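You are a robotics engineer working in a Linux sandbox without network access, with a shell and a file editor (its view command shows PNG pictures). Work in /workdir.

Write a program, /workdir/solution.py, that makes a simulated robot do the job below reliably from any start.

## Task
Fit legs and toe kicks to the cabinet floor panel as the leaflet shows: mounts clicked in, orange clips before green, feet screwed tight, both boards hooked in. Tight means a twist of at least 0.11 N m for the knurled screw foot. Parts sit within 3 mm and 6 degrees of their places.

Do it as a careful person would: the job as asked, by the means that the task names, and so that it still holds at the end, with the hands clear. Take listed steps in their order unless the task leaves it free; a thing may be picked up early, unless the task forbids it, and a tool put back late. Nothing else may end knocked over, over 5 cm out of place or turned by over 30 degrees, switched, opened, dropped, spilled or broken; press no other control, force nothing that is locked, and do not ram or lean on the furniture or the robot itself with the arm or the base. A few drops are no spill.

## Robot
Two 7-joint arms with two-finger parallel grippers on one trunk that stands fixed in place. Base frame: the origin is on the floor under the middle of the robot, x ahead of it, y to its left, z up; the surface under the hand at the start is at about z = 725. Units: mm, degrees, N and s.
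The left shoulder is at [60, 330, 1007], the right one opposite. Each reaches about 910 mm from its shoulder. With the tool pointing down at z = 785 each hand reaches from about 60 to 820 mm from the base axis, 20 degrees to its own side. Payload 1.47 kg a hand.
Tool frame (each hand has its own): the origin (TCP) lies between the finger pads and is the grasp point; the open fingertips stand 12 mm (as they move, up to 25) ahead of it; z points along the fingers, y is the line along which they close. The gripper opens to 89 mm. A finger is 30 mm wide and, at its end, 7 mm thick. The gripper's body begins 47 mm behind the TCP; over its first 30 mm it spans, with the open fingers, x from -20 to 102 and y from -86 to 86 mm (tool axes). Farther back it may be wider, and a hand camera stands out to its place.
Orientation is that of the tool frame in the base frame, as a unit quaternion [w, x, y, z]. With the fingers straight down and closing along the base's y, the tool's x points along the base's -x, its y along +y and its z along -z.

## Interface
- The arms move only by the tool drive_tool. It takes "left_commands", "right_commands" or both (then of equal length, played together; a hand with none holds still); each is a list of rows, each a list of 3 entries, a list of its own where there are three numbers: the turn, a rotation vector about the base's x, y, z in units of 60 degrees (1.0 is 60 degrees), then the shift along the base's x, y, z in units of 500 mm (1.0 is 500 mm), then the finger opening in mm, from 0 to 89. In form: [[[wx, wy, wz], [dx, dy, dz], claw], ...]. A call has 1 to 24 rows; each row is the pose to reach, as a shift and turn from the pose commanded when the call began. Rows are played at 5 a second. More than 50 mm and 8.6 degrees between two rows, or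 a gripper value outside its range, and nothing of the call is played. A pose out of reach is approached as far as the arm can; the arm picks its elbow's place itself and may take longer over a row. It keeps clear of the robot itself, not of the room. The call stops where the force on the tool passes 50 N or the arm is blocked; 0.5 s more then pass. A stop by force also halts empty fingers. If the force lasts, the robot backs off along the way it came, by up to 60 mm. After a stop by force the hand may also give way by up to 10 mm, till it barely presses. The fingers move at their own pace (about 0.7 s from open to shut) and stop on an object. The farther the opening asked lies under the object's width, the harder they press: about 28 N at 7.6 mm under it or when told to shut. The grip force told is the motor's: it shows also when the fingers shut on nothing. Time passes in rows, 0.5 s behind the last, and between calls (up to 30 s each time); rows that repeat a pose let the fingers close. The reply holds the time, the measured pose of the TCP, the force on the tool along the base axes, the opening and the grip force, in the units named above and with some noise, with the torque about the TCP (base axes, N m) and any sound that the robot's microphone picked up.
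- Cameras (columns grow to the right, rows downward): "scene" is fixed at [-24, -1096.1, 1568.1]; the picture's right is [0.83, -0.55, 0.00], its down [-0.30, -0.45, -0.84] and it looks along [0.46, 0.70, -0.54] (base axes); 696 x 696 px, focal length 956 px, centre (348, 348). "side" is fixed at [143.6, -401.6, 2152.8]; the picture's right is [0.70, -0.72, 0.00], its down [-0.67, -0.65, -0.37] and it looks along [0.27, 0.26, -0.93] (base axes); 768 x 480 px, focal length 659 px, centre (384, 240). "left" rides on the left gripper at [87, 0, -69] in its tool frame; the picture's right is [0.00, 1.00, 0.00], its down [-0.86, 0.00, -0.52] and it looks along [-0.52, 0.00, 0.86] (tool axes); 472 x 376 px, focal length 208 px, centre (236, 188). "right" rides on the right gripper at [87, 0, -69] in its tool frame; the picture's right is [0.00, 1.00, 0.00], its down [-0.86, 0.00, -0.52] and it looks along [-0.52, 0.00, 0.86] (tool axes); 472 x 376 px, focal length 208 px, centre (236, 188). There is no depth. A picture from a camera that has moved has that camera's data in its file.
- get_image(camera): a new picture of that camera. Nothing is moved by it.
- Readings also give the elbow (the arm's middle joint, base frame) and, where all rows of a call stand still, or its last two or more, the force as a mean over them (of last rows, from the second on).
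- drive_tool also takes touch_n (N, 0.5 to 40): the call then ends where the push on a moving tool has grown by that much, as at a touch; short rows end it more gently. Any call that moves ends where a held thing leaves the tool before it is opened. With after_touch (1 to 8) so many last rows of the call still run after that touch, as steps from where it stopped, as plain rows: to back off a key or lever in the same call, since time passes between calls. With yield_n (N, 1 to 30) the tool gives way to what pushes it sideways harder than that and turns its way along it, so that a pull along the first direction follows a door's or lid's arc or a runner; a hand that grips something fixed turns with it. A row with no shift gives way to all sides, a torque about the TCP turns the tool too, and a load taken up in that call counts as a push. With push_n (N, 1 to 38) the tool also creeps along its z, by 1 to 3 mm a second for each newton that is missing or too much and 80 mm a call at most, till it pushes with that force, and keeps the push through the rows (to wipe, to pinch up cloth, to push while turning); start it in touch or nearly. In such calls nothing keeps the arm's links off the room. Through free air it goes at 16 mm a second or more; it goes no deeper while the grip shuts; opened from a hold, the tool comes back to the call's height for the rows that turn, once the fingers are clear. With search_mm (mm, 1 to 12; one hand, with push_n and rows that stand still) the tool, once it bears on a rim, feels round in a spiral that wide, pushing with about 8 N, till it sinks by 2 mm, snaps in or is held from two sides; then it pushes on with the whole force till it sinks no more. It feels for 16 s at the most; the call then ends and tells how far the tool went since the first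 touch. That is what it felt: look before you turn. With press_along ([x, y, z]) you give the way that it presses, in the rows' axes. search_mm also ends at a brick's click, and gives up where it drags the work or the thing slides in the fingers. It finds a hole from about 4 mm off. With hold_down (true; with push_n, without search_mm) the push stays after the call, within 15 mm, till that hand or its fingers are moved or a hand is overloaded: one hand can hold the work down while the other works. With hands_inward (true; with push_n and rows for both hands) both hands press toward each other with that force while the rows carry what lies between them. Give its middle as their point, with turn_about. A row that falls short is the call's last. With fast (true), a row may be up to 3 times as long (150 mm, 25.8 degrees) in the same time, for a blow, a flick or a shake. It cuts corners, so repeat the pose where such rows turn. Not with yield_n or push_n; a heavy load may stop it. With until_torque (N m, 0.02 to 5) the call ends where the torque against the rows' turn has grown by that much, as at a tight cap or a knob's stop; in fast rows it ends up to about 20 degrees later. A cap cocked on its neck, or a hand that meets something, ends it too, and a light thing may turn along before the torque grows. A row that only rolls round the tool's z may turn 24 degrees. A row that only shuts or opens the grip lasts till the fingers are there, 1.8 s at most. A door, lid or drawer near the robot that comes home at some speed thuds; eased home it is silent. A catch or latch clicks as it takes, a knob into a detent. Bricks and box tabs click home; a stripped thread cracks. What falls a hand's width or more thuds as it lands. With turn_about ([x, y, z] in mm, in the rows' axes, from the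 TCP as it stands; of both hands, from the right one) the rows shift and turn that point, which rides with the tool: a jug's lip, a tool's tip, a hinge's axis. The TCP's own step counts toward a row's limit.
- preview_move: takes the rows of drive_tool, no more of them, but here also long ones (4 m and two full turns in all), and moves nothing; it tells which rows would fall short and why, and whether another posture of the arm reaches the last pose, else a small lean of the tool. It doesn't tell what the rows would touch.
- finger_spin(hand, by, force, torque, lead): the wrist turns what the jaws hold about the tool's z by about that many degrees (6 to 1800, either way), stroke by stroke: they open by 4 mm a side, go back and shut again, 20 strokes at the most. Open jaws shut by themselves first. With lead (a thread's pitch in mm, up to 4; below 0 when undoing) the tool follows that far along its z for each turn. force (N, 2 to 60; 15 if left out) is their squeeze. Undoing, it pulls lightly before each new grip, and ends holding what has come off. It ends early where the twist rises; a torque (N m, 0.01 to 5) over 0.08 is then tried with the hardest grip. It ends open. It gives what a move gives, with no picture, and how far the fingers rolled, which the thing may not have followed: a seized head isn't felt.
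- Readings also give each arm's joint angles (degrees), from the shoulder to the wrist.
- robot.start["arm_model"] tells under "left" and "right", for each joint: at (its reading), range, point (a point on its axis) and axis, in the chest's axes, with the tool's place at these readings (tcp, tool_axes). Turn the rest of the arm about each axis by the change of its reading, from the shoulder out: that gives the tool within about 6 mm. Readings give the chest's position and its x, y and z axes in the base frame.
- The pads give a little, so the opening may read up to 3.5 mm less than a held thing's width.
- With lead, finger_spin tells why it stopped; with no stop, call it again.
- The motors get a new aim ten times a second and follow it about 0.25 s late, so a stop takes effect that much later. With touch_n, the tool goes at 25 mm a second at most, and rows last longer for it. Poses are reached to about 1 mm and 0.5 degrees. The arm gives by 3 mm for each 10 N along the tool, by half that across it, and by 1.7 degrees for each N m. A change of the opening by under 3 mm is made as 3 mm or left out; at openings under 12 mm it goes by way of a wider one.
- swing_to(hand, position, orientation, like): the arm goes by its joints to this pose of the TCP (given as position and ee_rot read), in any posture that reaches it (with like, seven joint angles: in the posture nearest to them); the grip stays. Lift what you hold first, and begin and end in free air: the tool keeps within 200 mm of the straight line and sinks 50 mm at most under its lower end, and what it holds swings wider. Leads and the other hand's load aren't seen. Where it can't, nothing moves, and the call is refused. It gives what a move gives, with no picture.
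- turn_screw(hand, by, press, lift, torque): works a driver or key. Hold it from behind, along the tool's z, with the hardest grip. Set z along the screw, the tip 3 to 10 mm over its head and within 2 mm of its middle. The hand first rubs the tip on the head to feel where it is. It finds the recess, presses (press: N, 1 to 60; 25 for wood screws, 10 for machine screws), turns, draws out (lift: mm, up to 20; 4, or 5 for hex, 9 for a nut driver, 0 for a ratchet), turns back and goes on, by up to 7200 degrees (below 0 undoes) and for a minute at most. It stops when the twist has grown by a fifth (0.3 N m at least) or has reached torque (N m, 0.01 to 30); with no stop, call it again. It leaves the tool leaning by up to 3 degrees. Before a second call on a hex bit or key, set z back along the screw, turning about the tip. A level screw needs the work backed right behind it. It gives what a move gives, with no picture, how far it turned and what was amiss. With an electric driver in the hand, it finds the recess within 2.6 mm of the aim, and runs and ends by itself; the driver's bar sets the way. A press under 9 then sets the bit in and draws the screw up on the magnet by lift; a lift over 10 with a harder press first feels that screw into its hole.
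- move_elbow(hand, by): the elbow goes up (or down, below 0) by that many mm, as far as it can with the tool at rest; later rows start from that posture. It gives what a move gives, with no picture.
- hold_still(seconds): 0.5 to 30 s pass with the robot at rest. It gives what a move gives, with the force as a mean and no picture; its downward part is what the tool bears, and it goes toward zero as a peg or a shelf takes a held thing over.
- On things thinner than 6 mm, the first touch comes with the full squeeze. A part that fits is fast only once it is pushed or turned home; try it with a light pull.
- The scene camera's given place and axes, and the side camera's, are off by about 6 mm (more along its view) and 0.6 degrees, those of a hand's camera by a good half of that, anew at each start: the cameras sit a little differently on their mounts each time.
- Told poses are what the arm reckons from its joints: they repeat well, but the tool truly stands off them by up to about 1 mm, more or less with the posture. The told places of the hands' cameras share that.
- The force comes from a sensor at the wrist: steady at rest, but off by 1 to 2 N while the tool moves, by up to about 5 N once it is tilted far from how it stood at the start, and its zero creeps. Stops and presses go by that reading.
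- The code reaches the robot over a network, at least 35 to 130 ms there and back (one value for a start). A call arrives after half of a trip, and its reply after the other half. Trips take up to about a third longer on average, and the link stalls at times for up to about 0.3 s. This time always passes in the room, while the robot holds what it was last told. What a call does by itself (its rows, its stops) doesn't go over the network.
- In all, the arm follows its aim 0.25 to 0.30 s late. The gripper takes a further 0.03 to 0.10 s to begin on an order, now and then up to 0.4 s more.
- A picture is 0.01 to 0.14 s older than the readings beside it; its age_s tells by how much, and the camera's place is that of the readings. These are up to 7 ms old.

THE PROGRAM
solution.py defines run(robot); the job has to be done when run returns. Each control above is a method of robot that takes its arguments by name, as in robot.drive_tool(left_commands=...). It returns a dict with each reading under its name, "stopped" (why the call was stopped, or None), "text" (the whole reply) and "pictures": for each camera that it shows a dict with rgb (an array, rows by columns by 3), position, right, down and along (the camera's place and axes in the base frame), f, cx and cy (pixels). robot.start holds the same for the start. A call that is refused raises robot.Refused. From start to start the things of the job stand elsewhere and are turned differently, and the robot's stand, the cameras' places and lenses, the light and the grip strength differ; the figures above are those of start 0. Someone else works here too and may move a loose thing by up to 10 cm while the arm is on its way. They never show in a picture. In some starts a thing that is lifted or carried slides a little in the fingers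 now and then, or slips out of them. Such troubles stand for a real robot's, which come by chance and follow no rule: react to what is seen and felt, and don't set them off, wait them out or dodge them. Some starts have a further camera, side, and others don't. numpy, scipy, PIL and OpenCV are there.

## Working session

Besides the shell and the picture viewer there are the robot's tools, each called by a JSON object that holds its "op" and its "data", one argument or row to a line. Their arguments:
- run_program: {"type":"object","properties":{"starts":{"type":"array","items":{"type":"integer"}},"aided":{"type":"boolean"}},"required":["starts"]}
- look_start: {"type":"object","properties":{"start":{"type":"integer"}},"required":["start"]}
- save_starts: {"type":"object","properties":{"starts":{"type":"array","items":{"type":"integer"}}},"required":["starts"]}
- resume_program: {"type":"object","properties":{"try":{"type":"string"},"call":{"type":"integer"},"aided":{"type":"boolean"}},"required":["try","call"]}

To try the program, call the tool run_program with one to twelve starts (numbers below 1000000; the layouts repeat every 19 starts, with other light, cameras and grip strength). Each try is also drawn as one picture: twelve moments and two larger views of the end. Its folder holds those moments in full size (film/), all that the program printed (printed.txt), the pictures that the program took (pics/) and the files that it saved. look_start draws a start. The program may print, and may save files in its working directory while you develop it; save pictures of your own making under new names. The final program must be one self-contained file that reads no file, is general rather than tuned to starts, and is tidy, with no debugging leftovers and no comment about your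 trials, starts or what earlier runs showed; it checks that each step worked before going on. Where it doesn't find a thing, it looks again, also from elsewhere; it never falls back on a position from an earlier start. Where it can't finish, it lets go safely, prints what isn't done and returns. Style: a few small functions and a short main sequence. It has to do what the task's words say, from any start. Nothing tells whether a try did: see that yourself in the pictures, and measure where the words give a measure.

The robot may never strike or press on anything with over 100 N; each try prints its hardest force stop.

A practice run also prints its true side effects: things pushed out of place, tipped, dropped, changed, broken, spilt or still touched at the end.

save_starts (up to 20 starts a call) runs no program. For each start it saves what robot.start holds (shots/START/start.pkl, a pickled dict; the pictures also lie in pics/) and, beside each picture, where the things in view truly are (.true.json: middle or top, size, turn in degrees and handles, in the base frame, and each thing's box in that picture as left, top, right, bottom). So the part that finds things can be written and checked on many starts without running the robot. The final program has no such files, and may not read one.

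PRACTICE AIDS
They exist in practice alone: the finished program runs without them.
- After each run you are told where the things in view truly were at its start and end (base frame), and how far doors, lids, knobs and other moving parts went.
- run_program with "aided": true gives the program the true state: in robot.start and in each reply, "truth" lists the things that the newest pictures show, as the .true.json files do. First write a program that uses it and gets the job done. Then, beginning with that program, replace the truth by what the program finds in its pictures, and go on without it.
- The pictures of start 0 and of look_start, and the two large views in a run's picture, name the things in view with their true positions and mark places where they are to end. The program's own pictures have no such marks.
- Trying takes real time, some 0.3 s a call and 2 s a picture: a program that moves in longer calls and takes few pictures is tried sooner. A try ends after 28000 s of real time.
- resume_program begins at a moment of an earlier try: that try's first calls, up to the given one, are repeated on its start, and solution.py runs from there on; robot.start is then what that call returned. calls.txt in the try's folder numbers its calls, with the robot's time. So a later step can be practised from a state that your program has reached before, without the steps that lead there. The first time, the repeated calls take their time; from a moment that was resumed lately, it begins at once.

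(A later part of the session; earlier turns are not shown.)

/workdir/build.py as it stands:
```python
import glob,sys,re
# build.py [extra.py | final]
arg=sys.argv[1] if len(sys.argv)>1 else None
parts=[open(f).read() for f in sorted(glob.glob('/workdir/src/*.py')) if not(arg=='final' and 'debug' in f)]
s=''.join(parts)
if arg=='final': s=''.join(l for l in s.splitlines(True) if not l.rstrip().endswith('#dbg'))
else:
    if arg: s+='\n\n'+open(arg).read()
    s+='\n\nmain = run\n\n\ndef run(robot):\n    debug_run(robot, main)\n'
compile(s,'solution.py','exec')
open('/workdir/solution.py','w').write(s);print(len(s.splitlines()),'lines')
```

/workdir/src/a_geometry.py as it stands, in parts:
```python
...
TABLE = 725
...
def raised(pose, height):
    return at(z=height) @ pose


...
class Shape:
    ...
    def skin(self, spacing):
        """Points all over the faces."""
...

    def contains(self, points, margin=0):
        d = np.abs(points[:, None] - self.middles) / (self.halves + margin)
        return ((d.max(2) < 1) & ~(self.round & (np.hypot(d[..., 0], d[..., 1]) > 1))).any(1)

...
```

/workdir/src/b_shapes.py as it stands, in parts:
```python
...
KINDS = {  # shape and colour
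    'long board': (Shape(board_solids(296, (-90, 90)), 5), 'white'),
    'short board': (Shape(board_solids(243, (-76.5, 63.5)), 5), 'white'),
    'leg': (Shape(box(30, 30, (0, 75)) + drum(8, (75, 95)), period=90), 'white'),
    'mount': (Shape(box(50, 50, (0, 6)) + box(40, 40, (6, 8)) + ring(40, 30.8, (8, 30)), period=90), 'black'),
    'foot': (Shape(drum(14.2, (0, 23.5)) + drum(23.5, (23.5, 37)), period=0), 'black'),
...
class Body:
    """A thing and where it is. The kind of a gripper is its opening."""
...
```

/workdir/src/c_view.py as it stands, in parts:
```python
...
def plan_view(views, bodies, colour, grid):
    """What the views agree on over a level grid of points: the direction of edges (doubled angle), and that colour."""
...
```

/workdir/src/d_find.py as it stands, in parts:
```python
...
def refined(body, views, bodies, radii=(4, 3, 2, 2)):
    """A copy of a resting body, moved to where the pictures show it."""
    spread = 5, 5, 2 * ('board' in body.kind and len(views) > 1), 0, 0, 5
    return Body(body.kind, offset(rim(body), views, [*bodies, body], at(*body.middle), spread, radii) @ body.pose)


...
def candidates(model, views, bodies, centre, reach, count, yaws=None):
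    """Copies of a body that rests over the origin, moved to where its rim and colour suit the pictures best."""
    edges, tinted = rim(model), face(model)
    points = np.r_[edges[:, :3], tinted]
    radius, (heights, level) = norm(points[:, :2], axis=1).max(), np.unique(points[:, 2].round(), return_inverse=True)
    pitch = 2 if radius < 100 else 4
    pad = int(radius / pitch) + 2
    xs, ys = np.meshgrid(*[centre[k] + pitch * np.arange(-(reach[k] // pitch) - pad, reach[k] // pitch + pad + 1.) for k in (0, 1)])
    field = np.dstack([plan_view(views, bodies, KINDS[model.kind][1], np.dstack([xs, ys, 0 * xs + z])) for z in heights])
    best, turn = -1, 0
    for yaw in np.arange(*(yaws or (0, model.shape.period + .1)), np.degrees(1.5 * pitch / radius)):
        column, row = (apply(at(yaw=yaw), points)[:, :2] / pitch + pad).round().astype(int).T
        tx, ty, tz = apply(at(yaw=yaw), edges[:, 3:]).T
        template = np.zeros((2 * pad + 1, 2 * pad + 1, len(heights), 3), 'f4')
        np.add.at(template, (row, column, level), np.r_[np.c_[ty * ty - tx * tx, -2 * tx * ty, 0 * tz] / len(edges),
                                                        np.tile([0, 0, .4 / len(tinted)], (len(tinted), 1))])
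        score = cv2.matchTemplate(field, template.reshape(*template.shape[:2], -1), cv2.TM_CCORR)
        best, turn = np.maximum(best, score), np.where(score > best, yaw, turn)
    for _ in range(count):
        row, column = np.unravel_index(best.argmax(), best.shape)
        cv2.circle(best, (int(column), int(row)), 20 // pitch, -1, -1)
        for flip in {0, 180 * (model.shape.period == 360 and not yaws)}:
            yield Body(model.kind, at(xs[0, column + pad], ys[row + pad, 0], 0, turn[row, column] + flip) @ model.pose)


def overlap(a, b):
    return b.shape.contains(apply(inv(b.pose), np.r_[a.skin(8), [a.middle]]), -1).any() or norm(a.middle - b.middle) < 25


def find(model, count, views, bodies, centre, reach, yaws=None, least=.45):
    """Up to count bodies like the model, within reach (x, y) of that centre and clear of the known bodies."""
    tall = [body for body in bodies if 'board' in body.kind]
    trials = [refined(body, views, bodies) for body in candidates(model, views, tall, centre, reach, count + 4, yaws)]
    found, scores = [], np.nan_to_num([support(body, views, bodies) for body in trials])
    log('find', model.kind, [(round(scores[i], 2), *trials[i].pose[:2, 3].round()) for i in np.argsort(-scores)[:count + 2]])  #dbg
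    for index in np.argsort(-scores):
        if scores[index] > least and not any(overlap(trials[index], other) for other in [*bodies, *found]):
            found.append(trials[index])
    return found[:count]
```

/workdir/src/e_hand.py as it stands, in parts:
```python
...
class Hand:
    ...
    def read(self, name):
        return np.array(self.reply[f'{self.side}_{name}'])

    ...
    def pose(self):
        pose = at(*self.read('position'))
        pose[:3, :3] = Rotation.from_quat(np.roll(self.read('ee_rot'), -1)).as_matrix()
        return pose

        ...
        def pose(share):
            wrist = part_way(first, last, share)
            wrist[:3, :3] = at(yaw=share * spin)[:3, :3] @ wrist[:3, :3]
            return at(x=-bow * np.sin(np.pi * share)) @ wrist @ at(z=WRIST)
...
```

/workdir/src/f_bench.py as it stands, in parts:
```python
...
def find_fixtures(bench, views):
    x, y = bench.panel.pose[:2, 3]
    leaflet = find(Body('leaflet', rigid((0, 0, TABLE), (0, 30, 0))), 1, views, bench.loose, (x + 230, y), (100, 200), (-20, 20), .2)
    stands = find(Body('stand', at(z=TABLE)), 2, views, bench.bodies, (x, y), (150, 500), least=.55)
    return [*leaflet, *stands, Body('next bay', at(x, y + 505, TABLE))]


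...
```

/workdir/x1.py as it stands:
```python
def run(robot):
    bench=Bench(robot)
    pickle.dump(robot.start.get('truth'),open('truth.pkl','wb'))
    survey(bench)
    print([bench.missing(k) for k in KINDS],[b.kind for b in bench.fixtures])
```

```bash
cd /workdir; for s in 38 40; do grep -v '    \. ' runs/014_start$s/log.txt | cut -c1-220; done; grep '    \. ' runs/014_start40/log.txt | cut -c1-170; head -5 runs/014_start40/calls.txt; tail -2 runs/014_start40/calls.txt
```

```text
   9   17.4 find panel [(0.38, 594.0, -43.0), (0.26, 577.0, -43.0), (0.26, 594.0, -66.0)]
  61   82.8 calibrate [  4.11   3.38 -10.37   0.2    0.32   0.17   1.54   2.78   6.    -0.42   0.16  -0.35  -4.21  -6.86   0.     0.     0.    -0.03] [589.5 -49.9 725. ] [array([0.99, 1.  , 1.02]), array([0.89, 1.  , 1.0
  61   82.8 find long board [(0.88, 582.0, 331.0), (0.51, 582.0, 335.0), (0.49, 611.0, -424.0)]
  61   82.8 find short board [(0.84, 638.0, -424.0), (0.47, 638.0, -424.0), (0.29, 681.0, -429.0)]
  61   82.8 find leg [(0.94, 711.0, 158.0), (0.92, 726.0, 229.0), (0.89, 564.0, 415.0), (0.83, 502.0, 386.0), (0.23, 854.0, -92.0), (0.21, 856.0, -54.0)]
  61   82.8 find mount [(0.92, 468.0, 143.0), (0.9, 625.0, 250.0), (0.85, 442.0, 254.0), (0.83, 539.0, 152.0), (0.48, 503.0, 146.0), (0.34, 664.0, -269.0)]
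  61   82.8 find foot [(0.75, 559.0, -500.0), (0.73, 545.0, -340.0), (0.67, 665.0, -268.0), (0.55, 434.0, -449.0), (0.52, 544.0, 149.0), (0.52, 450.0, 248.0)]
  61   82.8 find orange clip [(0.99, 761.0, -139.0), (0.96, 447.0, -312.0), (0.68, 761.0, -139.0), (0.66, 447.0, -312.0)]
  61   82.8 find green clip [(0.95, 672.0, -530.0), (0.93, 835.0, -364.0), (0.7, 672.0, -530.0), (0.68, 835.0, -364.0)]
  61   82.8 find leaflet [(0.47, 816.0, -94.0), (0.42, 816.0, -73.0), (0.37, 817.0, -51.0)]
  61   82.8 find stand [(0.48, 487.0, 60.0), (0.46, 487.0, -159.0), (0.46, 486.0, -45.0), (0.36, 453.0, 60.0)]
  61   82.8 body panel [589.5 -49.9 725.   -0.    0. ] [590. -50. 734.]
  61   82.8 body leaflet [815.6 -94.4 725.   -1.6  30. ] [896. -97. 863.]
  61   82.8 body next bay [589.5 455.1 725.    0.    0. ] [590. 530. 762.]
  61   82.8 body long board [581.8 331.3 729.9 179.4   0. ] [582. 323. 780.]
  61   82.8 body short board [ 637.5 -424.4  728.9   -1.5    0. ] [ 638. -416.  779.]
  61   82.8 body leg [710.9 157.6 725.   62.6   0. ] [711. 158. 772.]
  61   82.8 body leg [726.3 228.7 725.   60.2   0. ] [726. 229. 772.]
  61   82.8 body leg [564.3 415.5 725.   44.3   0. ] [564. 415. 772.]
  61   82.8 body leg [502.3 385.8 725.    7.7   0. ] [502. 386. 772.]
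  61   82.8 body mount [468.1 143.1 725.    0.3   0. ] [468. 143. 740.]
  61   82.8 body mount [624.8 249.8 725.   33.8   0. ] [625. 250. 740.]
  61   82.8 body mount [442.4 253.7 725.   -3.2   0. ] [442. 254. 740.]
  61   82.8 body mount [538.9 151.6 725.    0.2   0. ] [539. 152. 740.]
  61   82.8 body foot [ 559.1 -500.4  725.    -0.     0. ] [ 559. -500.  744.]
  61   82.8 body foot [ 544.8 -339.8  725.    -0.     0. ] [ 545. -340.  744.]
  61   82.8 body foot [ 664.9 -267.7  725.     0.     0. ] [ 665. -268.  744.]
  61   82.8 body foot [ 433.7 -449.2  725.    -0.     0. ] [ 434. -449.  744.]
  61   82.8 body orange clip [ 761.4 -139.2  725.   -89.8    0. ] [ 761. -151.  732.]
  61   82.8 body orange clip [ 447.3 -312.4  725.  -129.4    0. ] [ 440. -322.  732.]
  61   82.8 body green clip [ 672.  -529.5  725.   155.9    0. ] [ 661. -525.  732.]
  61   82.8 body green clip [ 835.4 -363.7  725.   153.     0. ] [ 824. -358.  732.]
  61   82.8 end real 154 cpu 41
   9   17.0 find panel [(0.66, 688.0, -49.0), (0.34, 602.0, -48.0), (0.24, 636.0, -48.0)]
  61   84.4 calibrate [ 2.15  2.09 -0.06  0.36  0.17 -0.52  2.96  0.67 -0.31 -0.1  -0.24 -0.29  2.17 -1.64  0.    0.    0.    0.47] [689.7 -50.5 725. ] [array([0.91, 1.  , 1.02]), array([0.94, 1.  , 1.02])]
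  61   84.4 find long board [(0.88, 692.0, 334.0), (0.53, 692.0, 334.0), (0.43, 709.0, 333.0)]
  61   84.4 find short board [(0.88, 705.0, -429.0), (0.43, 706.0, -429.0), (0.41, 723.0, -429.0)]
  61   84.4 find leg [(0.91, 599.0, 143.0), (0.87, 904.0, 211.0), (0.79, 897.0, 359.0), (0.74, 852.0, 242.0), (0.27, 931.0, -104.0), (0.25, 930.0, -26.0)]
  61   84.4 find mount [(0.94, 652.0, 248.0), (0.91, 756.0, 207.0), (0.9, 521.0, 204.0), (0.86, 512.0, 0.0), (0.33, 656.0, -344.0), (0.31, 501.0, -215.0)]
  61   84.4 find foot [(0.71, 602.0, -530.0), (0.71, 500.0, -213.0), (0.7, 655.0, -344.0), (0.64, 750.0, -553.0), (0.5, 523.0, 199.0), (0.5, 751.0, 203.0)]
  61   84.4 find orange clip [(0.97, 787.0, -353.0), (0.95, 548.0, -337.0), (0.73, 548.0, -337.0), (0.66, 787.0, -353.0)]
  61   84.4 find green clip [(0.98, 616.0, -244.0), (0.95, 881.0, -339.0), (0.79, 616.0, -244.0), (0.71, 881.0, -338.0)]
  61   84.4 find leaflet [(0.51, 888.0, -39.0), (0.49, 891.0, -25.0), (0.46, 904.0, 50.0)]
  61   84.4 find stand [(0.81, 692.0, 334.0), (0.49, 587.0, 58.0), (0.45, 587.0, -160.0), (0.44, 587.0, -45.0)]
  61   84.4 body panel [689.7 -50.5 725.    0.    0. ] [690. -51. 734.]
  61   84.4 body leaflet [888.4 -38.6 725.  -10.2  30. ] [967. -53. 863.]
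  61   84.4 body next bay [689.7 454.5 725.    0.    0. ] [690. 529. 762.]
  61   84.4 body long board [691.6 333.7 728.9 176.8   0. ] [691. 326. 779.]
  61   84.4 body short board [ 705.4 -429.3  728.6    0.4    0. ] [ 705. -421.  779.]
  61   84.4 body leg [598.8 142.6 725.   50.5   0. ] [599. 143. 772.]
  61   84.4 body leg [904.5 210.6 725.   55.9   0. ] [904. 211. 772.]
  61   84.4 body leg [897.5 359.3 725.   74.5   0. ] [897. 359. 772.]
  61   84.4 body leg [852.1 242.  725.    3.    0. ] [852. 242. 772.]
  61   84.4 body mount [651.6 247.7 725.   32.2   0. ] [652. 248. 740.]
  61   84.4 body mount [756.4 207.2 725.   80.8   0. ] [756. 207. 740.]
  61   84.4 body mount [521.1 203.5 725.   42.4   0. ] [521. 204. 740.]
  61   84.4 body mount [512.1   0.4 725.   78.1   0. ] [512.   0. 740.]
  61   84.4 body foot [ 602.4 -530.2  725.    -0.     0. ] [ 602. -530.  744.]
  61   84.4 body foot [ 499.9 -213.   725.    -0.     0. ] [ 500. -213.  744.]
  61   84.4 body foot [ 655.1 -343.8  725.    -0.     0. ] [ 655. -344.  744.]
  61   84.4 body foot [ 750.2 -553.   725.    -0.     0. ] [ 750. -553.  744.]
  61   84.4 body orange clip [ 787.4 -352.8  725.   143.5    0. ] [ 778. -345.  732.]
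  61   84.4 body orange clip [ 548.4 -336.8  725.  -173.9    0. ] [ 536. -338.  732.]
  61   84.4 body green clip [ 616.1 -244.5  725.  -105.9    0. ] [ 613. -256.  732.]
  61   84.4 body green clip [ 880.9 -338.6  725.   -12.7    0. ] [ 893. -341.  732.]
  61   84.4 end real 153 cpu 40
   3    9.1    . l 8  [519.8 129.  980.4] F [ 0.2 -0.1  0.1] T [ 0.03  0.03 -0.01] o 88.7 q [  1  -7  25 128  -9  40  32]  
   7   15.9    . r 8  [ 520.5 -131.1  980.6] F [0.4 0.  0. ] T [0.01 0.05 0.01] o 88.7 q [  0  -7  25 128  -8  41  31]  
  11   22.9    . l 12  [635.5 -22.3 979.4] F [ 0.1  0.1 -0.7] T [ 0.02  0.   -0.01] o 88.7 q [ 26  47  25  51 -38  88  97]  
  14   29.9    . l 22  [626.8 -29.4 981.2] F [-0.2  0.1  0. ] T [-0.02 -0.03  0.  ] o 88.7 q [ 11  56  55  45 -43  94 -73]  
  18   37.3    . r 11  [648.  -69.1 981.8] F [0.1 0.1 0.3] T [-0.01  0.01 -0.01] o 88.7 q [ 14  34  24  73 -34  76  93]  
  21   44.3    . r 22  [627.9 -68.  978.5] F [-0.1  0.  -0.1] T [ 0.01 -0.03  0.  ] o 88.7 q [-11  45  60  70 -38  84 -76]  
  25   49.6    . l 3  [498.2 352.1 979.2] F [ 0.4 -0.1 -0.1] T [0.02 0.05 0.  ] o 88.7 q [ -6 -17   3 136   2  45  -5]  
  28   52.0    . l 3  [628.  351.6 980.5] F [ 0.1 -0.1 -0.2] T [ 0.01 -0.02 -0.02] o 88.7 q [ -6   5   4 115   1  40  -3]  
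  31   55.2    . l 3  [757.7 351.7 980.4] F [ 0.1  0.2 -0.1] T [-0.02  0.   -0.04] o 88.7 q [-4 25  3 93 -1 32 -2]  
  34   59.0    . l 6  [758.1 101.5 979.9] F [ 0.2  0.1 -0.2] T [-0.01 -0.01 -0.02] o 88.7 q [ 21  34  -2  80 -14  39  29]  
  37   61.4    . l 3  [627.4 102.2 978.4] F [ 0.   0.1 -0.4] T [ 0.03 -0.02 -0.02] o 88.7 q [ 23  14   1 104 -12  45  31]  
  40   63.9    . l 3  [497.5 100.3 981.2] F [0.  0.  0.1] T [ 0.01  0.   -0.01] o 88.7 q [ 26  -5   4 124  -9  48  36]  
  44   68.8    . r 2  [ 498.4 -448.5  979.4] F [-0.1  0.2  0.3] T [-0.02 -0.02  0.  ] o 88.7 q [ -8 -13  -9 133   3  46 -18]  
  47   72.0    . r 3  [ 627.6 -448.3  981. ] F [0.1 0.1 0.4] T [-0.01  0.02  0.  ] o 88.7 q [ -6   8  -8 112   8  41 -18]  
  50   74.5    . r 3  [ 757.7 -448.3  980. ] F [0.3 0.2 0.5] T [-0.03  0.06  0.  ] o 88.7 q [ -7  27  -5  90  13  34 -19]  
  53   77.7    . r 6  [ 757.  -198.1  981. ] F [0.3 0.3 0.8] T [-0.04  0.06 -0.01] o 88.7 q [ 20  28 -10  90  -3  34  15]  
  56   80.9    . r 3  [ 628.  -199.5  978.5] F [0.3 0.4 0.3] T [-0.05  0.04 -0.01] o 88.7 q [ 23   8  -9 112  -5  41  18]  
  59   83.3    . r 3  [ 497.2 -198.4  979.8] F [-0.2  0.2  0. ] T [-0.03 -0.03  0.01] o 88.7 q [ 25 -13  -6 133  -9  46  25]  
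1 3.3 s swing_to
2 6.7 s swing_to
3 9.1 s drive_tool
4 10.2 s hold_still
5 10.3 s get_image
60 84.4 s hold_still
61 84.4 s get_image
```

```bash
cd /workdir; python3 - <<'E'
s=open('src/d_find.py').read()
s=s.replace('''    field = np.dstack([plan_view(views, bodies, KINDS''','''    tall = [body for body in bodies if 'board' in body.kind]
    field = np.dstack([plan_view(views, tall, KINDS''')
s=s.replace('''    for _ in range(count):
        row, column''','''    for body in bodies:
        cells = ((body.skin(2)[:, 1::-1] - [ys[pad, 0], xs[0, pad]]) / pitch).round().astype(int)
        best[tuple(cells[((cells >= 0) & (cells < best.shape)).all(1)].T)] = -1
    for _ in range(count):
        row, column''')
s=s.replace('''    tall = [body for body in bodies if 'board' in body.kind]
    trials = [refined(body, views, bodies) for body in candidates(model, views, tall,''','''    trials = [refined(body, views, bodies) for body in candidates(model, views, bodies,''')
s=s.replace("a.middle]]), -1)","a.middle]]))")
open('src/d_find.py','w').write(s)
s=open('src/a_geometry.py').read()
s=s.replace("def contains(self, points, margin=0):","def contains(self, points):").replace("/ (self.halves + margin)","/ self.halves")
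open('src/a_geometry.py','w').write(s)
s=open('src/f_bench.py').read()
s=s.replace('''    return [*leaflet, *stands,''','''    stands += [Body('stand', raised(body.pose, TABLE - body.pose[2, 3])) for body in bench.loose if body.pose[2, 3] > TABLE + 2]
    return [*leaflet, *stands,''')
s=s.replace("views, bench.loose, (x + 230, y)","views, [], (x + 230, y)")
open('src/f_bench.py','w').write(s)
E
python3 build.py x1.py
```

```text
751 lines
```

{"op": "run_program", "data": {
  "starts": [39,41,42,43,44,45,46,47,48,49,50,51]
}}

```text
start 39: the program ran to its end; ended at 78 s after 61 calls; force stops 0; side effects: none; picture: runs/015_start39/film.png
truly, at the start (base frame, mm): square cabinet leg middle [717.0, 46.0, 772.0], turned -131.0 degrees; square cabinet leg middle [678.0, 206.0, 772.0], turned -11.0 degrees; square cabinet leg middle [851.0, 129.0, 772.0], turned 54.0 degrees; square cabinet leg middle [760.0, -113.0, 772.0], turned -42.0 degrees; orange kick clip middle [585.0, -365.0, 732.0], turned -99.0 degrees; orange kick clip middle [591.0, -632.0, 732.0], turned 167.0 degrees; green kick clip middle [731.0, -438.0, 732.0], turned 100.0 degrees; green kick clip middle [579.0, -447.0, 732.0], turned 77.0 degrees; long toe kick middle [559.0, 137.0, 775.0], turned -5.0 degrees; short toe kick middle [610.0, -514.0, 779.0], turned -1.0 degrees; black leg mount middle [499.0, 63.0, 740.0], turned -90.0 degrees; knurled screw foot middle [480.0, -376.0, 743.0], turned 58.0 degrees; black leg mount middle [612.0, 58.0, 740.0], turned -97.0 degrees; knurled screw foot middle [433.0, -480.0, 743.0], turned 107.0 degrees; black leg mount middle [469.0, 288.0, 740.0], turned -23.0 degrees; knurled screw foot middle [416.0, -156.0, 743.0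], turned -76.0 degrees
truly, at the end (base frame, mm): square cabinet leg middle [717.0, 46.0, 772.0], turned -131.0 degrees; square cabinet leg middle [678.0, 206.0, 772.0], turned -11.0 degrees; square cabinet leg middle [851.0, 129.0, 772.0], turned 54.0 degrees; square cabinet leg middle [760.0, -113.0, 772.0], turned -42.0 degrees; orange kick clip middle [585.0, -365.0, 732.0], turned -99.0 degrees; orange kick clip middle [591.0, -632.0, 732.0], turned 167.0 degrees; green kick clip middle [731.0, -438.0, 732.0], turned 100.0 degrees; green kick clip middle [579.0, -447.0, 732.0], turned 77.0 degrees; long toe kick middle [559.0, 137.0, 775.0], turned -5.0 degrees; short toe kick middle [610.0, -514.0, 779.0], turned -1.0 degrees; black leg mount middle [499.0, 63.0, 740.0], turned -90.0 degrees; knurled screw foot middle [480.0, -376.0, 743.0], turned 58.0 degrees; black leg mount middle [612.0, 58.0, 740.0], turned -97.0 degrees; knurled screw foot middle [433.0, -480.0, 743.0], turned 107.0 degrees; black leg mount middle [469.0, 288.0, 740.0], turned -23.0 degrees; knurled screw foot middle [416.0, -156.0, 743.0], turned -76.0 degrees
[0, 0, 0, 0, 0, 0, 0, 0, 0, 0, 0] ['leaflet', 'stand', 'stand', 'next bay']

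start 41: the program ran to its end; ended at 82 s after 61 calls; force stops 0; side effects: none; picture: runs/015_start41/film.png
truly, at the start (base frame, mm): square cabinet leg middle [762.0, -64.0, 772.0], turned 85.0 degrees; square cabinet leg middle [441.0, 221.0, 772.0], turned 91.0 degrees; square cabinet leg middle [888.0, 193.0, 772.0], turned 159.0 degrees; square cabinet leg middle [733.0, 201.0, 772.0], turned -20.0 degrees; orange kick clip middle [688.0, -300.0, 732.0], turned -73.0 degrees; orange kick clip middle [779.0, -397.0, 732.0], turned -105.0 degrees; green kick clip middle [678.0, -383.0, 732.0], turned 48.0 degrees; green kick clip middle [525.0, -622.0, 732.0], turned 61.0 degrees; long toe kick middle [584.0, 283.0, 779.0], turned -178.0 degrees; short toe kick middle [556.0, -482.0, 779.0], turned 1.0 degrees; black leg mount middle [515.0, 110.0, 740.0], turned -30.0 degrees; knurled screw foot middle [390.0, -265.0, 743.0], turned 53.0 degrees; black leg mount middle [521.0, 367.0, 740.0], turned -73.0 degrees; knurled screw foot middle [456.0, -390.0, 743.0], turned 117.0 degrees; black leg mount middle [658.0, 118.0, 740.0], turned 2.0 degrees; knurled screw foot middle [568.0, -305.0, 743.0], turned -158.0 degrees
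truly, at the end (base frame, mm): square cabinet leg middle [762.0, -64.0, 772.0], turned 85.0 degrees; square cabinet leg middle [441.0, 221.0, 772.0], turned 91.0 degrees; square cabinet leg middle [888.0, 193.0, 772.0], turned 159.0 degrees; square cabinet leg middle [733.0, 201.0, 772.0], turned -20.0 degrees; orange kick clip middle [688.0, -300.0, 732.0], turned -73.0 degrees; orange kick clip middle [779.0, -397.0, 732.0], turned -105.0 degrees; green kick clip middle [678.0, -383.0, 732.0], turned 48.0 degrees; green kick clip middle [525.0, -622.0, 732.0], turned 61.0 degrees; long toe kick middle [584.0, 283.0, 779.0], turned -178.0 degrees; short toe kick middle [556.0, -482.0, 779.0], turned 1.0 degrees; black leg mount middle [515.0, 110.0, 740.0], turned -30.0 degrees; knurled screw foot middle [390.0, -265.0, 743.0], turned 53.0 degrees; black leg mount middle [521.0, 367.0, 740.0], turned -73.0 degrees; knurled screw foot middle [456.0, -390.0, 743.0], turned 117.0 degrees; black leg mount middle [658.0, 118.0, 740.0], turned 2.0 degrees; knurled screw foot middle [568.0, -305.0, 743.0], turned -158.0 degrees
[0, 0, 0, 0, 0, 0, 0, 0, 0, 0, 0] ['leaflet', 'stand', 'stand', 'next bay']

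start 42: the program ran to its end; ended at 85 s after 61 calls; force stops 0; side effects: none; picture: runs/015_start42/film.png
truly, at the start (base frame, mm): square cabinet leg middle [541.0, 117.0, 772.0], turned -51.0 degrees; square cabinet leg middle [692.0, 100.0, 772.0], turned 124.0 degrees; square cabinet leg middle [771.0, -54.0, 772.0], turned 110.0 degrees; square cabinet leg middle [748.0, 153.0, 772.0], turned -80.0 degrees; orange kick clip middle [574.0, -325.0, 732.0], turned 176.0 degrees; orange kick clip middle [762.0, -240.0, 732.0], turned 4.0 degrees; green kick clip middle [731.0, -480.0, 732.0], turned -170.0 degrees; green kick clip middle [823.0, -431.0, 732.0], turned -27.0 degrees; long toe kick middle [562.0, 330.0, 775.0], turned -167.0 degrees; short toe kick middle [480.0, -553.0, 775.0], turned 165.0 degrees; black leg mount middle [455.0, 114.0, 740.0], turned -142.0 degrees; knurled screw foot middle [480.0, -316.0, 743.0], turned -31.0 degrees; black leg mount middle [474.0, 210.0, 740.0], turned 46.0 degrees; knurled screw foot middle [399.0, -444.0, 743.0], turned 146.0 degrees; black leg mount middle [650.0, 180.0, 740.0], turned -178.0 degrees; knurled screw foot middle [723.0, -346.0, 743.0], turned 95.0 degrees
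truly, at the end (base frame, mm): square cabinet leg middle [541.0, 117.0, 772.0], turned -51.0 degrees; square cabinet leg middle [692.0, 100.0, 772.0], turned 124.0 degrees; square cabinet leg middle [771.0, -54.0, 772.0], turned 110.0 degrees; square cabinet leg middle [748.0, 153.0, 772.0], turned -80.0 degrees; orange kick clip middle [574.0, -325.0, 732.0], turned 176.0 degrees; orange kick clip middle [762.0, -240.0, 732.0], turned 4.0 degrees; green kick clip middle [731.0, -480.0, 732.0], turned -170.0 degrees; green kick clip middle [823.0, -431.0, 732.0], turned -27.0 degrees; long toe kick middle [562.0, 330.0, 775.0], turned -167.0 degrees; short toe kick middle [480.0, -553.0, 775.0], turned 165.0 degrees; black leg mount middle [455.0, 114.0, 740.0], turned -142.0 degrees; knurled screw foot middle [480.0, -316.0, 743.0], turned -31.0 degrees; black leg mount middle [474.0, 210.0, 740.0], turned 46.0 degrees; knurled screw foot middle [399.0, -444.0, 743.0], turned 146.0 degrees; black leg mount middle [650.0, 180.0, 740.0], turned -178.0 degrees; knurled screw foot middle [723.0, -346.0, 743.0], turned 95.0 degrees
[0, 0, 0, 0, 0, 0, 0, 0, 0, 0, 0] ['leaflet', 'stand', 'stand', 'next bay']

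start 43: the program ran to its end; ended at 80 s after 61 calls; force stops 0; side effects: none; picture: runs/015_start43/film.png
truly, at the start (base frame, mm): square cabinet leg middle [789.0, 147.0, 772.0], turned 54.0 degrees; square cabinet leg middle [449.0, 410.0, 772.0], turned 127.0 degrees; square cabinet leg middle [609.0, 418.0, 772.0], turned 23.0 degrees; square cabinet leg middle [816.0, 223.0, 772.0], turned -34.0 degrees; orange kick clip middle [649.0, -258.0, 732.0], turned 158.0 degrees; orange kick clip middle [550.0, -341.0, 732.0], turned 85.0 degrees; green kick clip middle [742.0, -249.0, 732.0], turned -98.0 degrees; green kick clip middle [690.0, -383.0, 732.0], turned -84.0 degrees; long toe kick middle [590.0, 327.0, 779.0], turned -180.0 degrees; short toe kick middle [594.0, -489.0, 775.0], turned -2.0 degrees; black leg mount middle [440.0, 152.0, 740.0], turned -111.0 degrees; knurled screw foot middle [410.0, -221.0, 743.0], turned -98.0 degrees; black leg mount middle [435.0, 241.0, 740.0], turned -164.0 degrees; knurled screw foot middle [497.0, -412.0, 743.0], turned 83.0 degrees; black leg mount middle [554.0, 213.0, 740.0], turned 80.0 degrees; knurled screw foot middle [541.0, -255.0, 743.0], turned -4.0 degrees
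truly, at the end (base frame, mm): square cabinet leg middle [789.0, 147.0, 772.0], turned 54.0 degrees; square cabinet leg middle [449.0, 410.0, 772.0], turned 127.0 degrees; square cabinet leg middle [609.0, 418.0, 772.0], turned 23.0 degrees; square cabinet leg middle [816.0, 223.0, 772.0], turned -34.0 degrees; orange kick clip middle [649.0, -258.0, 732.0], turned 158.0 degrees; orange kick clip middle [550.0, -341.0, 732.0], turned 85.0 degrees; green kick clip middle [742.0, -249.0, 732.0], turned -98.0 degrees; green kick clip middle [690.0, -383.0, 732.0], turned -84.0 degrees; long toe kick middle [590.0, 327.0, 779.0], turned -180.0 degrees; short toe kick middle [594.0, -489.0, 775.0], turned -2.0 degrees; black leg mount middle [440.0, 152.0, 740.0], turned -111.0 degrees; knurled screw foot middle [410.0, -221.0, 743.0], turned -98.0 degrees; black leg mount middle [435.0, 241.0, 740.0], turned -164.0 degrees; knurled screw foot middle [497.0, -412.0, 743.0], turned 83.0 degrees; black leg mount middle [554.0, 213.0, 740.0], turned 80.0 degrees; knurled screw foot middle [541.0, -255.0, 743.0], turned -4.0 degrees
[0, 0, 0, 0, 0, 0, 0, 0, 0, 0, 0] ['leaflet', 'stand', 'stand', 'next bay']

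start 44: the program ran to its end; ended at 83 s after 61 calls; force stops 0; side effects: none; picture: runs/015_start44/film.png
truly, at the start (base frame, mm): square cabinet leg middle [717.0, 134.0, 772.0], turned 85.0 degrees; square cabinet leg middle [420.0, -82.0, 772.0], turned -17.0 degrees; square cabinet leg middle [885.0, 192.0, 772.0], turned -43.0 degrees; square cabinet leg middle [788.0, 142.0, 772.0], turned -152.0 degrees; orange kick clip middle [660.0, -398.0, 732.0], turned -144.0 degrees; orange kick clip middle [650.0, -309.0, 732.0], turned -5.0 degrees; green kick clip middle [732.0, -298.0, 732.0], turned -93.0 degrees; green kick clip middle [753.0, -411.0, 732.0], turned 71.0 degrees; long toe kick middle [560.0, 323.0, 779.0], turned -166.0 degrees; short toe kick middle [594.0, -485.0, 779.0], turned 3.0 degrees; black leg mount middle [447.0, 99.0, 740.0], turned -102.0 degrees; knurled screw foot middle [465.0, -332.0, 743.0], turned -90.0 degrees; black leg mount middle [473.0, 177.0, 740.0], turned -4.0 degrees; knurled screw foot middle [653.0, -592.0, 743.0], turned 20.0 degrees; black leg mount middle [540.0, 100.0, 740.0], turned 158.0 degrees; knurled screw foot middle [565.0, -348.0, 743.0], turned -109.0 degrees
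truly, at the end (base frame, mm): square cabinet leg middle [717.0, 134.0, 772.0], turned 85.0 degrees; square cabinet leg middle [420.0, -82.0, 772.0], turned -17.0 degrees; square cabinet leg middle [885.0, 192.0, 772.0], turned -43.0 degrees; square cabinet leg middle [788.0, 142.0, 772.0], turned -152.0 degrees; orange kick clip middle [660.0, -398.0, 732.0], turned -144.0 degrees; orange kick clip middle [650.0, -309.0, 732.0], turned -5.0 degrees; green kick clip middle [732.0, -298.0, 732.0], turned -93.0 degrees; green kick clip middle [753.0, -411.0, 732.0], turned 71.0 degrees; long toe kick middle [560.0, 323.0, 779.0], turned -166.0 degrees; short toe kick middle [594.0, -485.0, 779.0], turned 3.0 degrees; black leg mount middle [447.0, 99.0, 740.0], turned -102.0 degrees; knurled screw foot middle [465.0, -332.0, 743.0], turned -90.0 degrees; black leg mount middle [473.0, 177.0, 740.0], turned -4.0 degrees; knurled screw foot middle [653.0, -592.0, 743.0], turned 20.0 degrees; black leg mount middle [540.0, 100.0, 740.0], turned 158.0 degrees; knurled screw foot middle [565.0, -348.0, 743.0], turned -109.0 degrees
[0, 0, 0, 0, 0, 0, 0, 0, 0, 0, 0] ['leaflet', 'stand', 'stand', 'next bay']

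start 45: the program ran to its end; ended at 85 s after 61 calls; force stops 0; side effects: none; picture: runs/015_start45/film.png
truly, at the start (base frame, mm): square cabinet leg middle [715.0, 179.0, 772.0], turned -113.0 degrees; square cabinet leg middle [442.0, 176.0, 772.0], turned -119.0 degrees; square cabinet leg middle [518.0, 371.0, 772.0], turned -98.0 degrees; square cabinet leg middle [842.0, 243.0, 772.0], turned 49.0 degrees; orange kick clip middle [866.0, -383.0, 732.0], turned 164.0 degrees; orange kick clip middle [741.0, -305.0, 732.0], turned -157.0 degrees; green kick clip middle [736.0, -234.0, 732.0], turned -91.0 degrees; green kick clip middle [776.0, -399.0, 732.0], turned 148.0 degrees; long toe kick middle [713.0, 333.0, 779.0], turned -174.0 degrees; short toe kick middle [539.0, -498.0, 775.0], turned -25.0 degrees; black leg mount middle [414.0, 41.0, 740.0], turned 167.0 degrees; knurled screw foot middle [473.0, -278.0, 743.0], turned -100.0 degrees; black leg mount middle [464.0, 290.0, 740.0], turned -107.0 degrees; knurled screw foot middle [442.0, -386.0, 743.0], turned 28.0 degrees; black leg mount middle [722.0, 244.0, 740.0], turned 170.0 degrees; knurled screw foot middle [623.0, -255.0, 743.0], turned -175.0 degrees
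truly, at the end (base frame, mm): square cabinet leg middle [715.0, 179.0, 772.0], turned -113.0 degrees; square cabinet leg middle [442.0, 176.0, 772.0], turned -119.0 degrees; square cabinet leg middle [518.0, 371.0, 772.0], turned -98.0 degrees; square cabinet leg middle [842.0, 243.0, 772.0], turned 49.0 degrees; orange kick clip middle [866.0, -383.0, 732.0], turned 164.0 degrees; orange kick clip middle [741.0, -305.0, 732.0], turned -157.0 degrees; green kick clip middle [736.0, -234.0, 732.0], turned -91.0 degrees; green kick clip middle [776.0, -399.0, 732.0], turned 148.0 degrees; long toe kick middle [713.0, 333.0, 779.0], turned -174.0 degrees; short toe kick middle [539.0, -498.0, 775.0], turned -25.0 degrees; black leg mount middle [414.0, 41.0, 740.0], turned 167.0 degrees; knurled screw foot middle [473.0, -278.0, 743.0], turned -100.0 degrees; black leg mount middle [464.0, 290.0, 740.0], turned -107.0 degrees; knurled screw foot middle [442.0, -386.0, 743.0], turned 28.0 degrees; black leg mount middle [722.0, 244.0, 740.0], turned 170.0 degrees; knurled screw foot middle [623.0, -255.0, 743.0], turned -175.0 degrees
[0, 0, 0, 0, 0, 0, 0, 0, 0, 0, 0] ['leaflet', 'stand', 'stand', 'next bay']

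start 46: the program ran to its end; ended at 81 s after 61 calls; force stops 0; side effects: none; picture: runs/015_start46/film.png
truly, at the start (base frame, mm): square cabinet leg middle [748.0, 163.0, 772.0], turned -24.0 degrees; square cabinet leg middle [764.0, 281.0, 772.0], turned 135.0 degrees; square cabinet leg middle [760.0, -39.0, 772.0], turned -175.0 degrees; square cabinet leg middle [759.0, 222.0, 772.0], turned 39.0 degrees; orange kick clip middle [633.0, -259.0, 732.0], turned -114.0 degrees; orange kick clip middle [447.0, -384.0, 732.0], turned -174.0 degrees; green kick clip middle [702.0, -405.0, 732.0], turned -114.0 degrees; green kick clip middle [737.0, -265.0, 732.0], turned 21.0 degrees; long toe kick middle [550.0, 365.0, 779.0], turned 175.0 degrees; short toe kick middle [650.0, -513.0, 775.0], turned 22.0 degrees; black leg mount middle [486.0, 171.0, 740.0], turned -20.0 degrees; knurled screw foot middle [542.0, -318.0, 743.0], turned -101.0 degrees; black leg mount middle [513.0, 268.0, 740.0], turned -85.0 degrees; knurled screw foot middle [438.0, -295.0, 743.0], turned -13.0 degrees; black leg mount middle [600.0, 155.0, 740.0], turned 108.0 degrees; knurled screw foot middle [414.0, -179.0, 743.0], turned -115.0 degrees
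truly, at the end (base frame, mm): square cabinet leg middle [748.0, 163.0, 772.0], turned -24.0 degrees; square cabinet leg middle [764.0, 281.0, 772.0], turned 135.0 degrees; square cabinet leg middle [760.0, -39.0, 772.0], turned -175.0 degrees; square cabinet leg middle [759.0, 222.0, 772.0], turned 39.0 degrees; orange kick clip middle [633.0, -259.0, 732.0], turned -114.0 degrees; orange kick clip middle [447.0, -384.0, 732.0], turned -174.0 degrees; green kick clip middle [702.0, -405.0, 732.0], turned -114.0 degrees; green kick clip middle [737.0, -265.0, 732.0], turned 21.0 degrees; long toe kick middle [550.0, 365.0, 779.0], turned 175.0 degrees; short toe kick middle [650.0, -513.0, 775.0], turned 22.0 degrees; black leg mount middle [486.0, 171.0, 740.0], turned -20.0 degrees; knurled screw foot middle [542.0, -318.0, 743.0], turned -101.0 degrees; black leg mount middle [513.0, 268.0, 740.0], turned -85.0 degrees; knurled screw foot middle [438.0, -295.0, 743.0], turned -13.0 degrees; black leg mount middle [600.0, 155.0, 740.0], turned 108.0 degrees; knurled screw foot middle [414.0, -179.0, 743.0], turned -115.0 degrees
[0, 0, 0, 0, 0, 0, 0, 0, 0, 0, 0] ['leaflet', 'stand', 'stand', 'next bay']

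start 47: the program ran to its end; ended at 83 s after 61 calls; force stops 0; side effects: none; picture: runs/015_start47/film.png
truly, at the start (base frame, mm): square cabinet leg middle [708.0, 362.0, 772.0], turned -135.0 degrees; square cabinet leg middle [534.0, 214.0, 772.0], turned -2.0 degrees; square cabinet leg middle [757.0, 110.0, 772.0], turned -64.0 degrees; square cabinet leg middle [675.0, 209.0, 772.0], turned -32.0 degrees; orange kick clip middle [611.0, -327.0, 732.0], turned -176.0 degrees; orange kick clip middle [541.0, -325.0, 732.0], turned -4.0 degrees; green kick clip middle [753.0, -321.0, 732.0], turned -81.0 degrees; green kick clip middle [799.0, -435.0, 732.0], turned -115.0 degrees; long toe kick middle [646.0, 275.0, 779.0], turned -180.0 degrees; short toe kick middle [759.0, -506.0, 779.0], turned -1.0 degrees; black leg mount middle [462.0, 112.0, 740.0], turned 166.0 degrees; knurled screw foot middle [614.0, -612.0, 743.0], turned 120.0 degrees; black leg mount middle [471.0, 190.0, 740.0], turned 166.0 degrees; knurled screw foot middle [529.0, -449.0, 743.0], turned 74.0 degrees; black leg mount middle [578.0, 116.0, 740.0], turned -115.0 degrees; knurled screw foot middle [931.0, -318.0, 743.0], turned 47.0 degrees
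truly, at the end (base frame, mm): square cabinet leg middle [708.0, 362.0, 772.0], turned -135.0 degrees; square cabinet leg middle [534.0, 214.0, 772.0], turned -2.0 degrees; square cabinet leg middle [757.0, 110.0, 772.0], turned -64.0 degrees; square cabinet leg middle [675.0, 209.0, 772.0], turned -32.0 degrees; orange kick clip middle [611.0, -327.0, 732.0], turned -176.0 degrees; orange kick clip middle [541.0, -325.0, 732.0], turned -4.0 degrees; green kick clip middle [753.0, -321.0, 732.0], turned -81.0 degrees; green kick clip middle [799.0, -435.0, 732.0], turned -115.0 degrees; long toe kick middle [646.0, 275.0, 779.0], turned -180.0 degrees; short toe kick middle [759.0, -506.0, 779.0], turned -1.0 degrees; black leg mount middle [462.0, 112.0, 740.0], turned 166.0 degrees; knurled screw foot middle [614.0, -612.0, 743.0], turned 120.0 degrees; black leg mount middle [471.0, 190.0, 740.0], turned 166.0 degrees; knurled screw foot middle [529.0, -449.0, 743.0], turned 74.0 degrees; black leg mount middle [578.0, 116.0, 740.0], turned -115.0 degrees; knurled screw foot middle [931.0, -318.0, 743.0], turned 47.0 degrees
[0, 0, 0, 0, 0, 0, 0, 0, 0, 0, 0] ['leaflet', 'stand', 'stand', 'next bay']

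start 48: the program ran to its end; ended at 84 s after 61 calls; force stops 0; side effects: none; picture: runs/015_start48/film.png
truly, at the start (base frame, mm): square cabinet leg middle [769.0, -45.0, 772.0], turned -82.0 degrees; square cabinet leg middle [671.0, 198.0, 772.0], turned 78.0 degrees; square cabinet leg middle [527.0, 126.0, 772.0], turned 118.0 degrees; square cabinet leg middle [803.0, 159.0, 772.0], turned 39.0 degrees; orange kick clip middle [679.0, -331.0, 732.0], turned -98.0 degrees; orange kick clip middle [570.0, -582.0, 732.0], turned -84.0 degrees; green kick clip middle [744.0, -545.0, 732.0], turned -34.0 degrees; green kick clip middle [775.0, -457.0, 732.0], turned 102.0 degrees; long toe kick middle [546.0, 322.0, 779.0], turned -179.0 degrees; short toe kick middle [576.0, -470.0, 779.0], turned 1.0 degrees; black leg mount middle [451.0, 143.0, 740.0], turned -161.0 degrees; knurled screw foot middle [416.0, -104.0, 743.0], turned 96.0 degrees; black leg mount middle [433.0, 256.0, 740.0], turned 85.0 degrees; knurled screw foot middle [465.0, -358.0, 743.0], turned -168.0 degrees; black leg mount middle [638.0, 98.0, 740.0], turned 172.0 degrees; knurled screw foot middle [563.0, -371.0, 743.0], turned -1.0 degrees
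truly, at the end (base frame, mm): square cabinet leg middle [769.0, -45.0, 772.0], turned -82.0 degrees; square cabinet leg middle [671.0, 198.0, 772.0], turned 78.0 degrees; square cabinet leg middle [527.0, 126.0, 772.0], turned 118.0 degrees; square cabinet leg middle [803.0, 159.0, 772.0], turned 39.0 degrees; orange kick clip middle [679.0, -331.0, 732.0], turned -98.0 degrees; orange kick clip middle [570.0, -582.0, 732.0], turned -84.0 degrees; green kick clip middle [744.0, -545.0, 732.0], turned -34.0 degrees; green kick clip middle [775.0, -457.0, 732.0], turned 102.0 degrees; long toe kick middle [546.0, 322.0, 779.0], turned -179.0 degrees; short toe kick middle [576.0, -470.0, 779.0], turned 1.0 degrees; black leg mount middle [451.0, 143.0, 740.0], turned -161.0 degrees; knurled screw foot middle [416.0, -104.0, 743.0], turned 96.0 degrees; black leg mount middle [433.0, 256.0, 740.0], turned 85.0 degrees; knurled screw foot middle [465.0, -358.0, 743.0], turned -168.0 degrees; black leg mount middle [638.0, 98.0, 740.0], turned 172.0 degrees; knurled screw foot middle [563.0, -371.0, 743.0], turned -1.0 degrees
[0, 0, 0, 0, 0, 0, 0, 0, 0, 0, 0] ['leaflet', 'stand', 'stand', 'next bay']

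start 49: the program ran to its end; ended at 84 s after 61 calls; force stops 0; side effects: none; picture: runs/015_start49/film.png
truly, at the start (base frame, mm): square cabinet leg middle [706.0, 205.0, 772.0], turned 78.0 degrees; square cabinet leg middle [765.0, -16.0, 772.0], turned 68.0 degrees; square cabinet leg middle [789.0, 158.0, 772.0], turned -136.0 degrees; square cabinet leg middle [868.0, 176.0, 772.0], turned -29.0 degrees; orange kick clip middle [638.0, -240.0, 732.0], turned -82.0 degrees; orange kick clip middle [874.0, -411.0, 732.0], turned -30.0 degrees; green kick clip middle [734.0, -268.0, 732.0], turned 135.0 degrees; green kick clip middle [758.0, -351.0, 732.0], turned -92.0 degrees; long toe kick middle [674.0, 343.0, 779.0], turned 165.0 degrees; short toe kick middle [617.0, -439.0, 779.0], turned 14.0 degrees; black leg mount middle [450.0, 170.0, 740.0], turned -111.0 degrees; knurled screw foot middle [497.0, -258.0, 743.0], turned -148.0 degrees; black leg mount middle [441.0, 276.0, 740.0], turned -113.0 degrees; knurled screw foot middle [448.0, -374.0, 743.0], turned 84.0 degrees; black leg mount middle [625.0, 195.0, 740.0], turned 154.0 degrees; knurled screw foot middle [637.0, -344.0, 743.0], turned 101.0 degrees
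truly, at the end (base frame, mm): square cabinet leg middle [706.0, 205.0, 772.0], turned 78.0 degrees; square cabinet leg middle [765.0, -16.0, 772.0], turned 68.0 degrees; square cabinet leg middle [789.0, 158.0, 772.0], turned -136.0 degrees; square cabinet leg middle [868.0, 176.0, 772.0], turned -29.0 degrees; orange kick clip middle [638.0, -240.0, 732.0], turned -82.0 degrees; orange kick clip middle [874.0, -411.0, 732.0], turned -30.0 degrees; green kick clip middle [734.0, -268.0, 732.0], turned 135.0 degrees; green kick clip middle [758.0, -351.0, 732.0], turned -92.0 degrees; long toe kick middle [674.0, 343.0, 779.0], turned 165.0 degrees; short toe kick middle [617.0, -439.0, 779.0], turned 14.0 degrees; black leg mount middle [450.0, 170.0, 740.0], turned -111.0 degrees; knurled screw foot middle [497.0, -258.0, 743.0], turned -148.0 degrees; black leg mount middle [441.0, 276.0, 740.0], turned -113.0 degrees; knurled screw foot middle [448.0, -374.0, 743.0], turned 84.0 degrees; black leg mount middle [625.0, 195.0, 740.0], turned 154.0 degrees; knurled screw foot middle [637.0, -344.0, 743.0], turned 101.0 degrees
[0, 0, 0, 0, 0, 0, 0, 0, 0, 0, 0] ['leaflet', 'stand', 'stand', 'next bay']

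start 50: the program ran to its end; ended at 84 s after 61 calls; force stops 0; side effects: none; picture: runs/015_start50/film.png
truly, at the start (base frame, mm): square cabinet leg middle [813.0, 250.0, 772.0], turned 3.0 degrees; square cabinet leg middle [618.0, 248.0, 772.0], turned -113.0 degrees; square cabinet leg middle [502.0, 197.0, 772.0], turned -18.0 degrees; square cabinet leg middle [753.0, 2.0, 772.0], turned 78.0 degrees; orange kick clip middle [672.0, -258.0, 732.0], turned 55.0 degrees; orange kick clip middle [765.0, -110.0, 732.0], turned 176.0 degrees; green kick clip middle [561.0, -561.0, 732.0], turned -78.0 degrees; green kick clip middle [760.0, -316.0, 732.0], turned -91.0 degrees; long toe kick middle [710.0, 307.0, 775.0], turned 0.0 degrees; short toe kick middle [628.0, -414.0, 779.0], turned 5.0 degrees; black leg mount middle [469.0, 370.0, 740.0], turned 69.0 degrees; knurled screw foot middle [439.0, -282.0, 743.0], turned 79.0 degrees; black leg mount middle [568.0, 410.0, 740.0], turned -104.0 degrees; knurled screw foot middle [452.0, -425.0, 743.0], turned -48.0 degrees; black leg mount middle [700.0, 240.0, 740.0], turned 0.0 degrees; knurled screw foot middle [649.0, -339.0, 743.0], turned 103.0 degrees
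truly, at the end (base frame, mm): square cabinet leg middle [813.0, 250.0, 772.0], turned 3.0 degrees; square cabinet leg middle [618.0, 248.0, 772.0], turned -113.0 degrees; square cabinet leg middle [502.0, 197.0, 772.0], turned -18.0 degrees; square cabinet leg middle [753.0, 2.0, 772.0], turned 78.0 degrees; orange kick clip middle [672.0, -258.0, 732.0], turned 55.0 degrees; orange kick clip middle [765.0, -110.0, 732.0], turned 176.0 degrees; green kick clip middle [561.0, -561.0, 732.0], turned -78.0 degrees; green kick clip middle [760.0, -316.0, 732.0], turned -91.0 degrees; long toe kick middle [710.0, 307.0, 775.0], turned 0.0 degrees; short toe kick middle [628.0, -414.0, 779.0], turned 5.0 degrees; black leg mount middle [469.0, 370.0, 740.0], turned 69.0 degrees; knurled screw foot middle [439.0, -282.0, 743.0], turned 79.0 degrees; black leg mount middle [568.0, 410.0, 740.0], turned -104.0 degrees; knurled screw foot middle [452.0, -425.0, 743.0], turned -48.0 degrees; black leg mount middle [700.0, 240.0, 740.0], turned 0.0 degrees; knurled screw foot middle [649.0, -339.0, 743.0], turned 103.0 degrees
[0, 0, 0, 0, 0, 0, 0, 0, 0, 0, 0] ['leaflet', 'stand', 'stand', 'next bay']

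start 51: the program ran to its end; ended at 83 s after 61 calls; force stops 0; side effects: none; picture: runs/015_start51/film.png
truly, at the start (base frame, mm): square cabinet leg middle [922.0, 261.0, 772.0], turned 95.0 degrees; square cabinet leg middle [779.0, 227.0, 772.0], turned 28.0 degrees; square cabinet leg middle [546.0, 318.0, 772.0], turned -39.0 degrees; square cabinet leg middle [652.0, 308.0, 772.0], turned -97.0 degrees; orange kick clip middle [656.0, -223.0, 732.0], turned -85.0 degrees; orange kick clip middle [497.0, -445.0, 732.0], turned 100.0 degrees; green kick clip middle [694.0, -298.0, 732.0], turned 72.0 degrees; green kick clip middle [794.0, -292.0, 732.0], turned -94.0 degrees; long toe kick middle [640.0, 377.0, 779.0], turned -180.0 degrees; short toe kick middle [647.0, -377.0, 779.0], turned 0.0 degrees; black leg mount middle [463.0, 73.0, 740.0], turned -168.0 degrees; knurled screw foot middle [461.0, -122.0, 743.0], turned 91.0 degrees; black leg mount middle [472.0, 302.0, 740.0], turned -19.0 degrees; knurled screw foot middle [620.0, -487.0, 743.0], turned -114.0 degrees; black leg mount middle [576.0, 249.0, 740.0], turned -85.0 degrees; knurled screw foot middle [467.0, -269.0, 743.0], turned -23.0 degrees
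truly, at the end (base frame, mm): square cabinet leg middle [922.0, 261.0, 772.0], turned 95.0 degrees; square cabinet leg middle [779.0, 227.0, 772.0], turned 28.0 degrees; square cabinet leg middle [546.0, 318.0, 772.0], turned -39.0 degrees; square cabinet leg middle [652.0, 308.0, 772.0], turned -97.0 degrees; orange kick clip middle [656.0, -223.0, 732.0], turned -85.0 degrees; orange kick clip middle [497.0, -445.0, 732.0], turned 100.0 degrees; green kick clip middle [694.0, -298.0, 732.0], turned 72.0 degrees; green kick clip middle [794.0, -292.0, 732.0], turned -94.0 degrees; long toe kick middle [640.0, 377.0, 779.0], turned -180.0 degrees; short toe kick middle [647.0, -377.0, 779.0], turned 0.0 degrees; black leg mount middle [463.0, 73.0, 740.0], turned -168.0 degrees; knurled screw foot middle [461.0, -122.0, 743.0], turned 91.0 degrees; black leg mount middle [472.0, 302.0, 740.0], turned -19.0 degrees; knurled screw foot middle [620.0, -487.0, 743.0], turned -114.0 degrees; black leg mount middle [576.0, 249.0, 740.0], turned -85.0 degrees; knurled screw foot middle [467.0, -269.0, 743.0], turned -23.0 degrees
[0, 0, 0, 0, 0, 0, 0, 0, 0, 0, 0] ['leaflet', 'stand', 'stand', 'next bay']
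```

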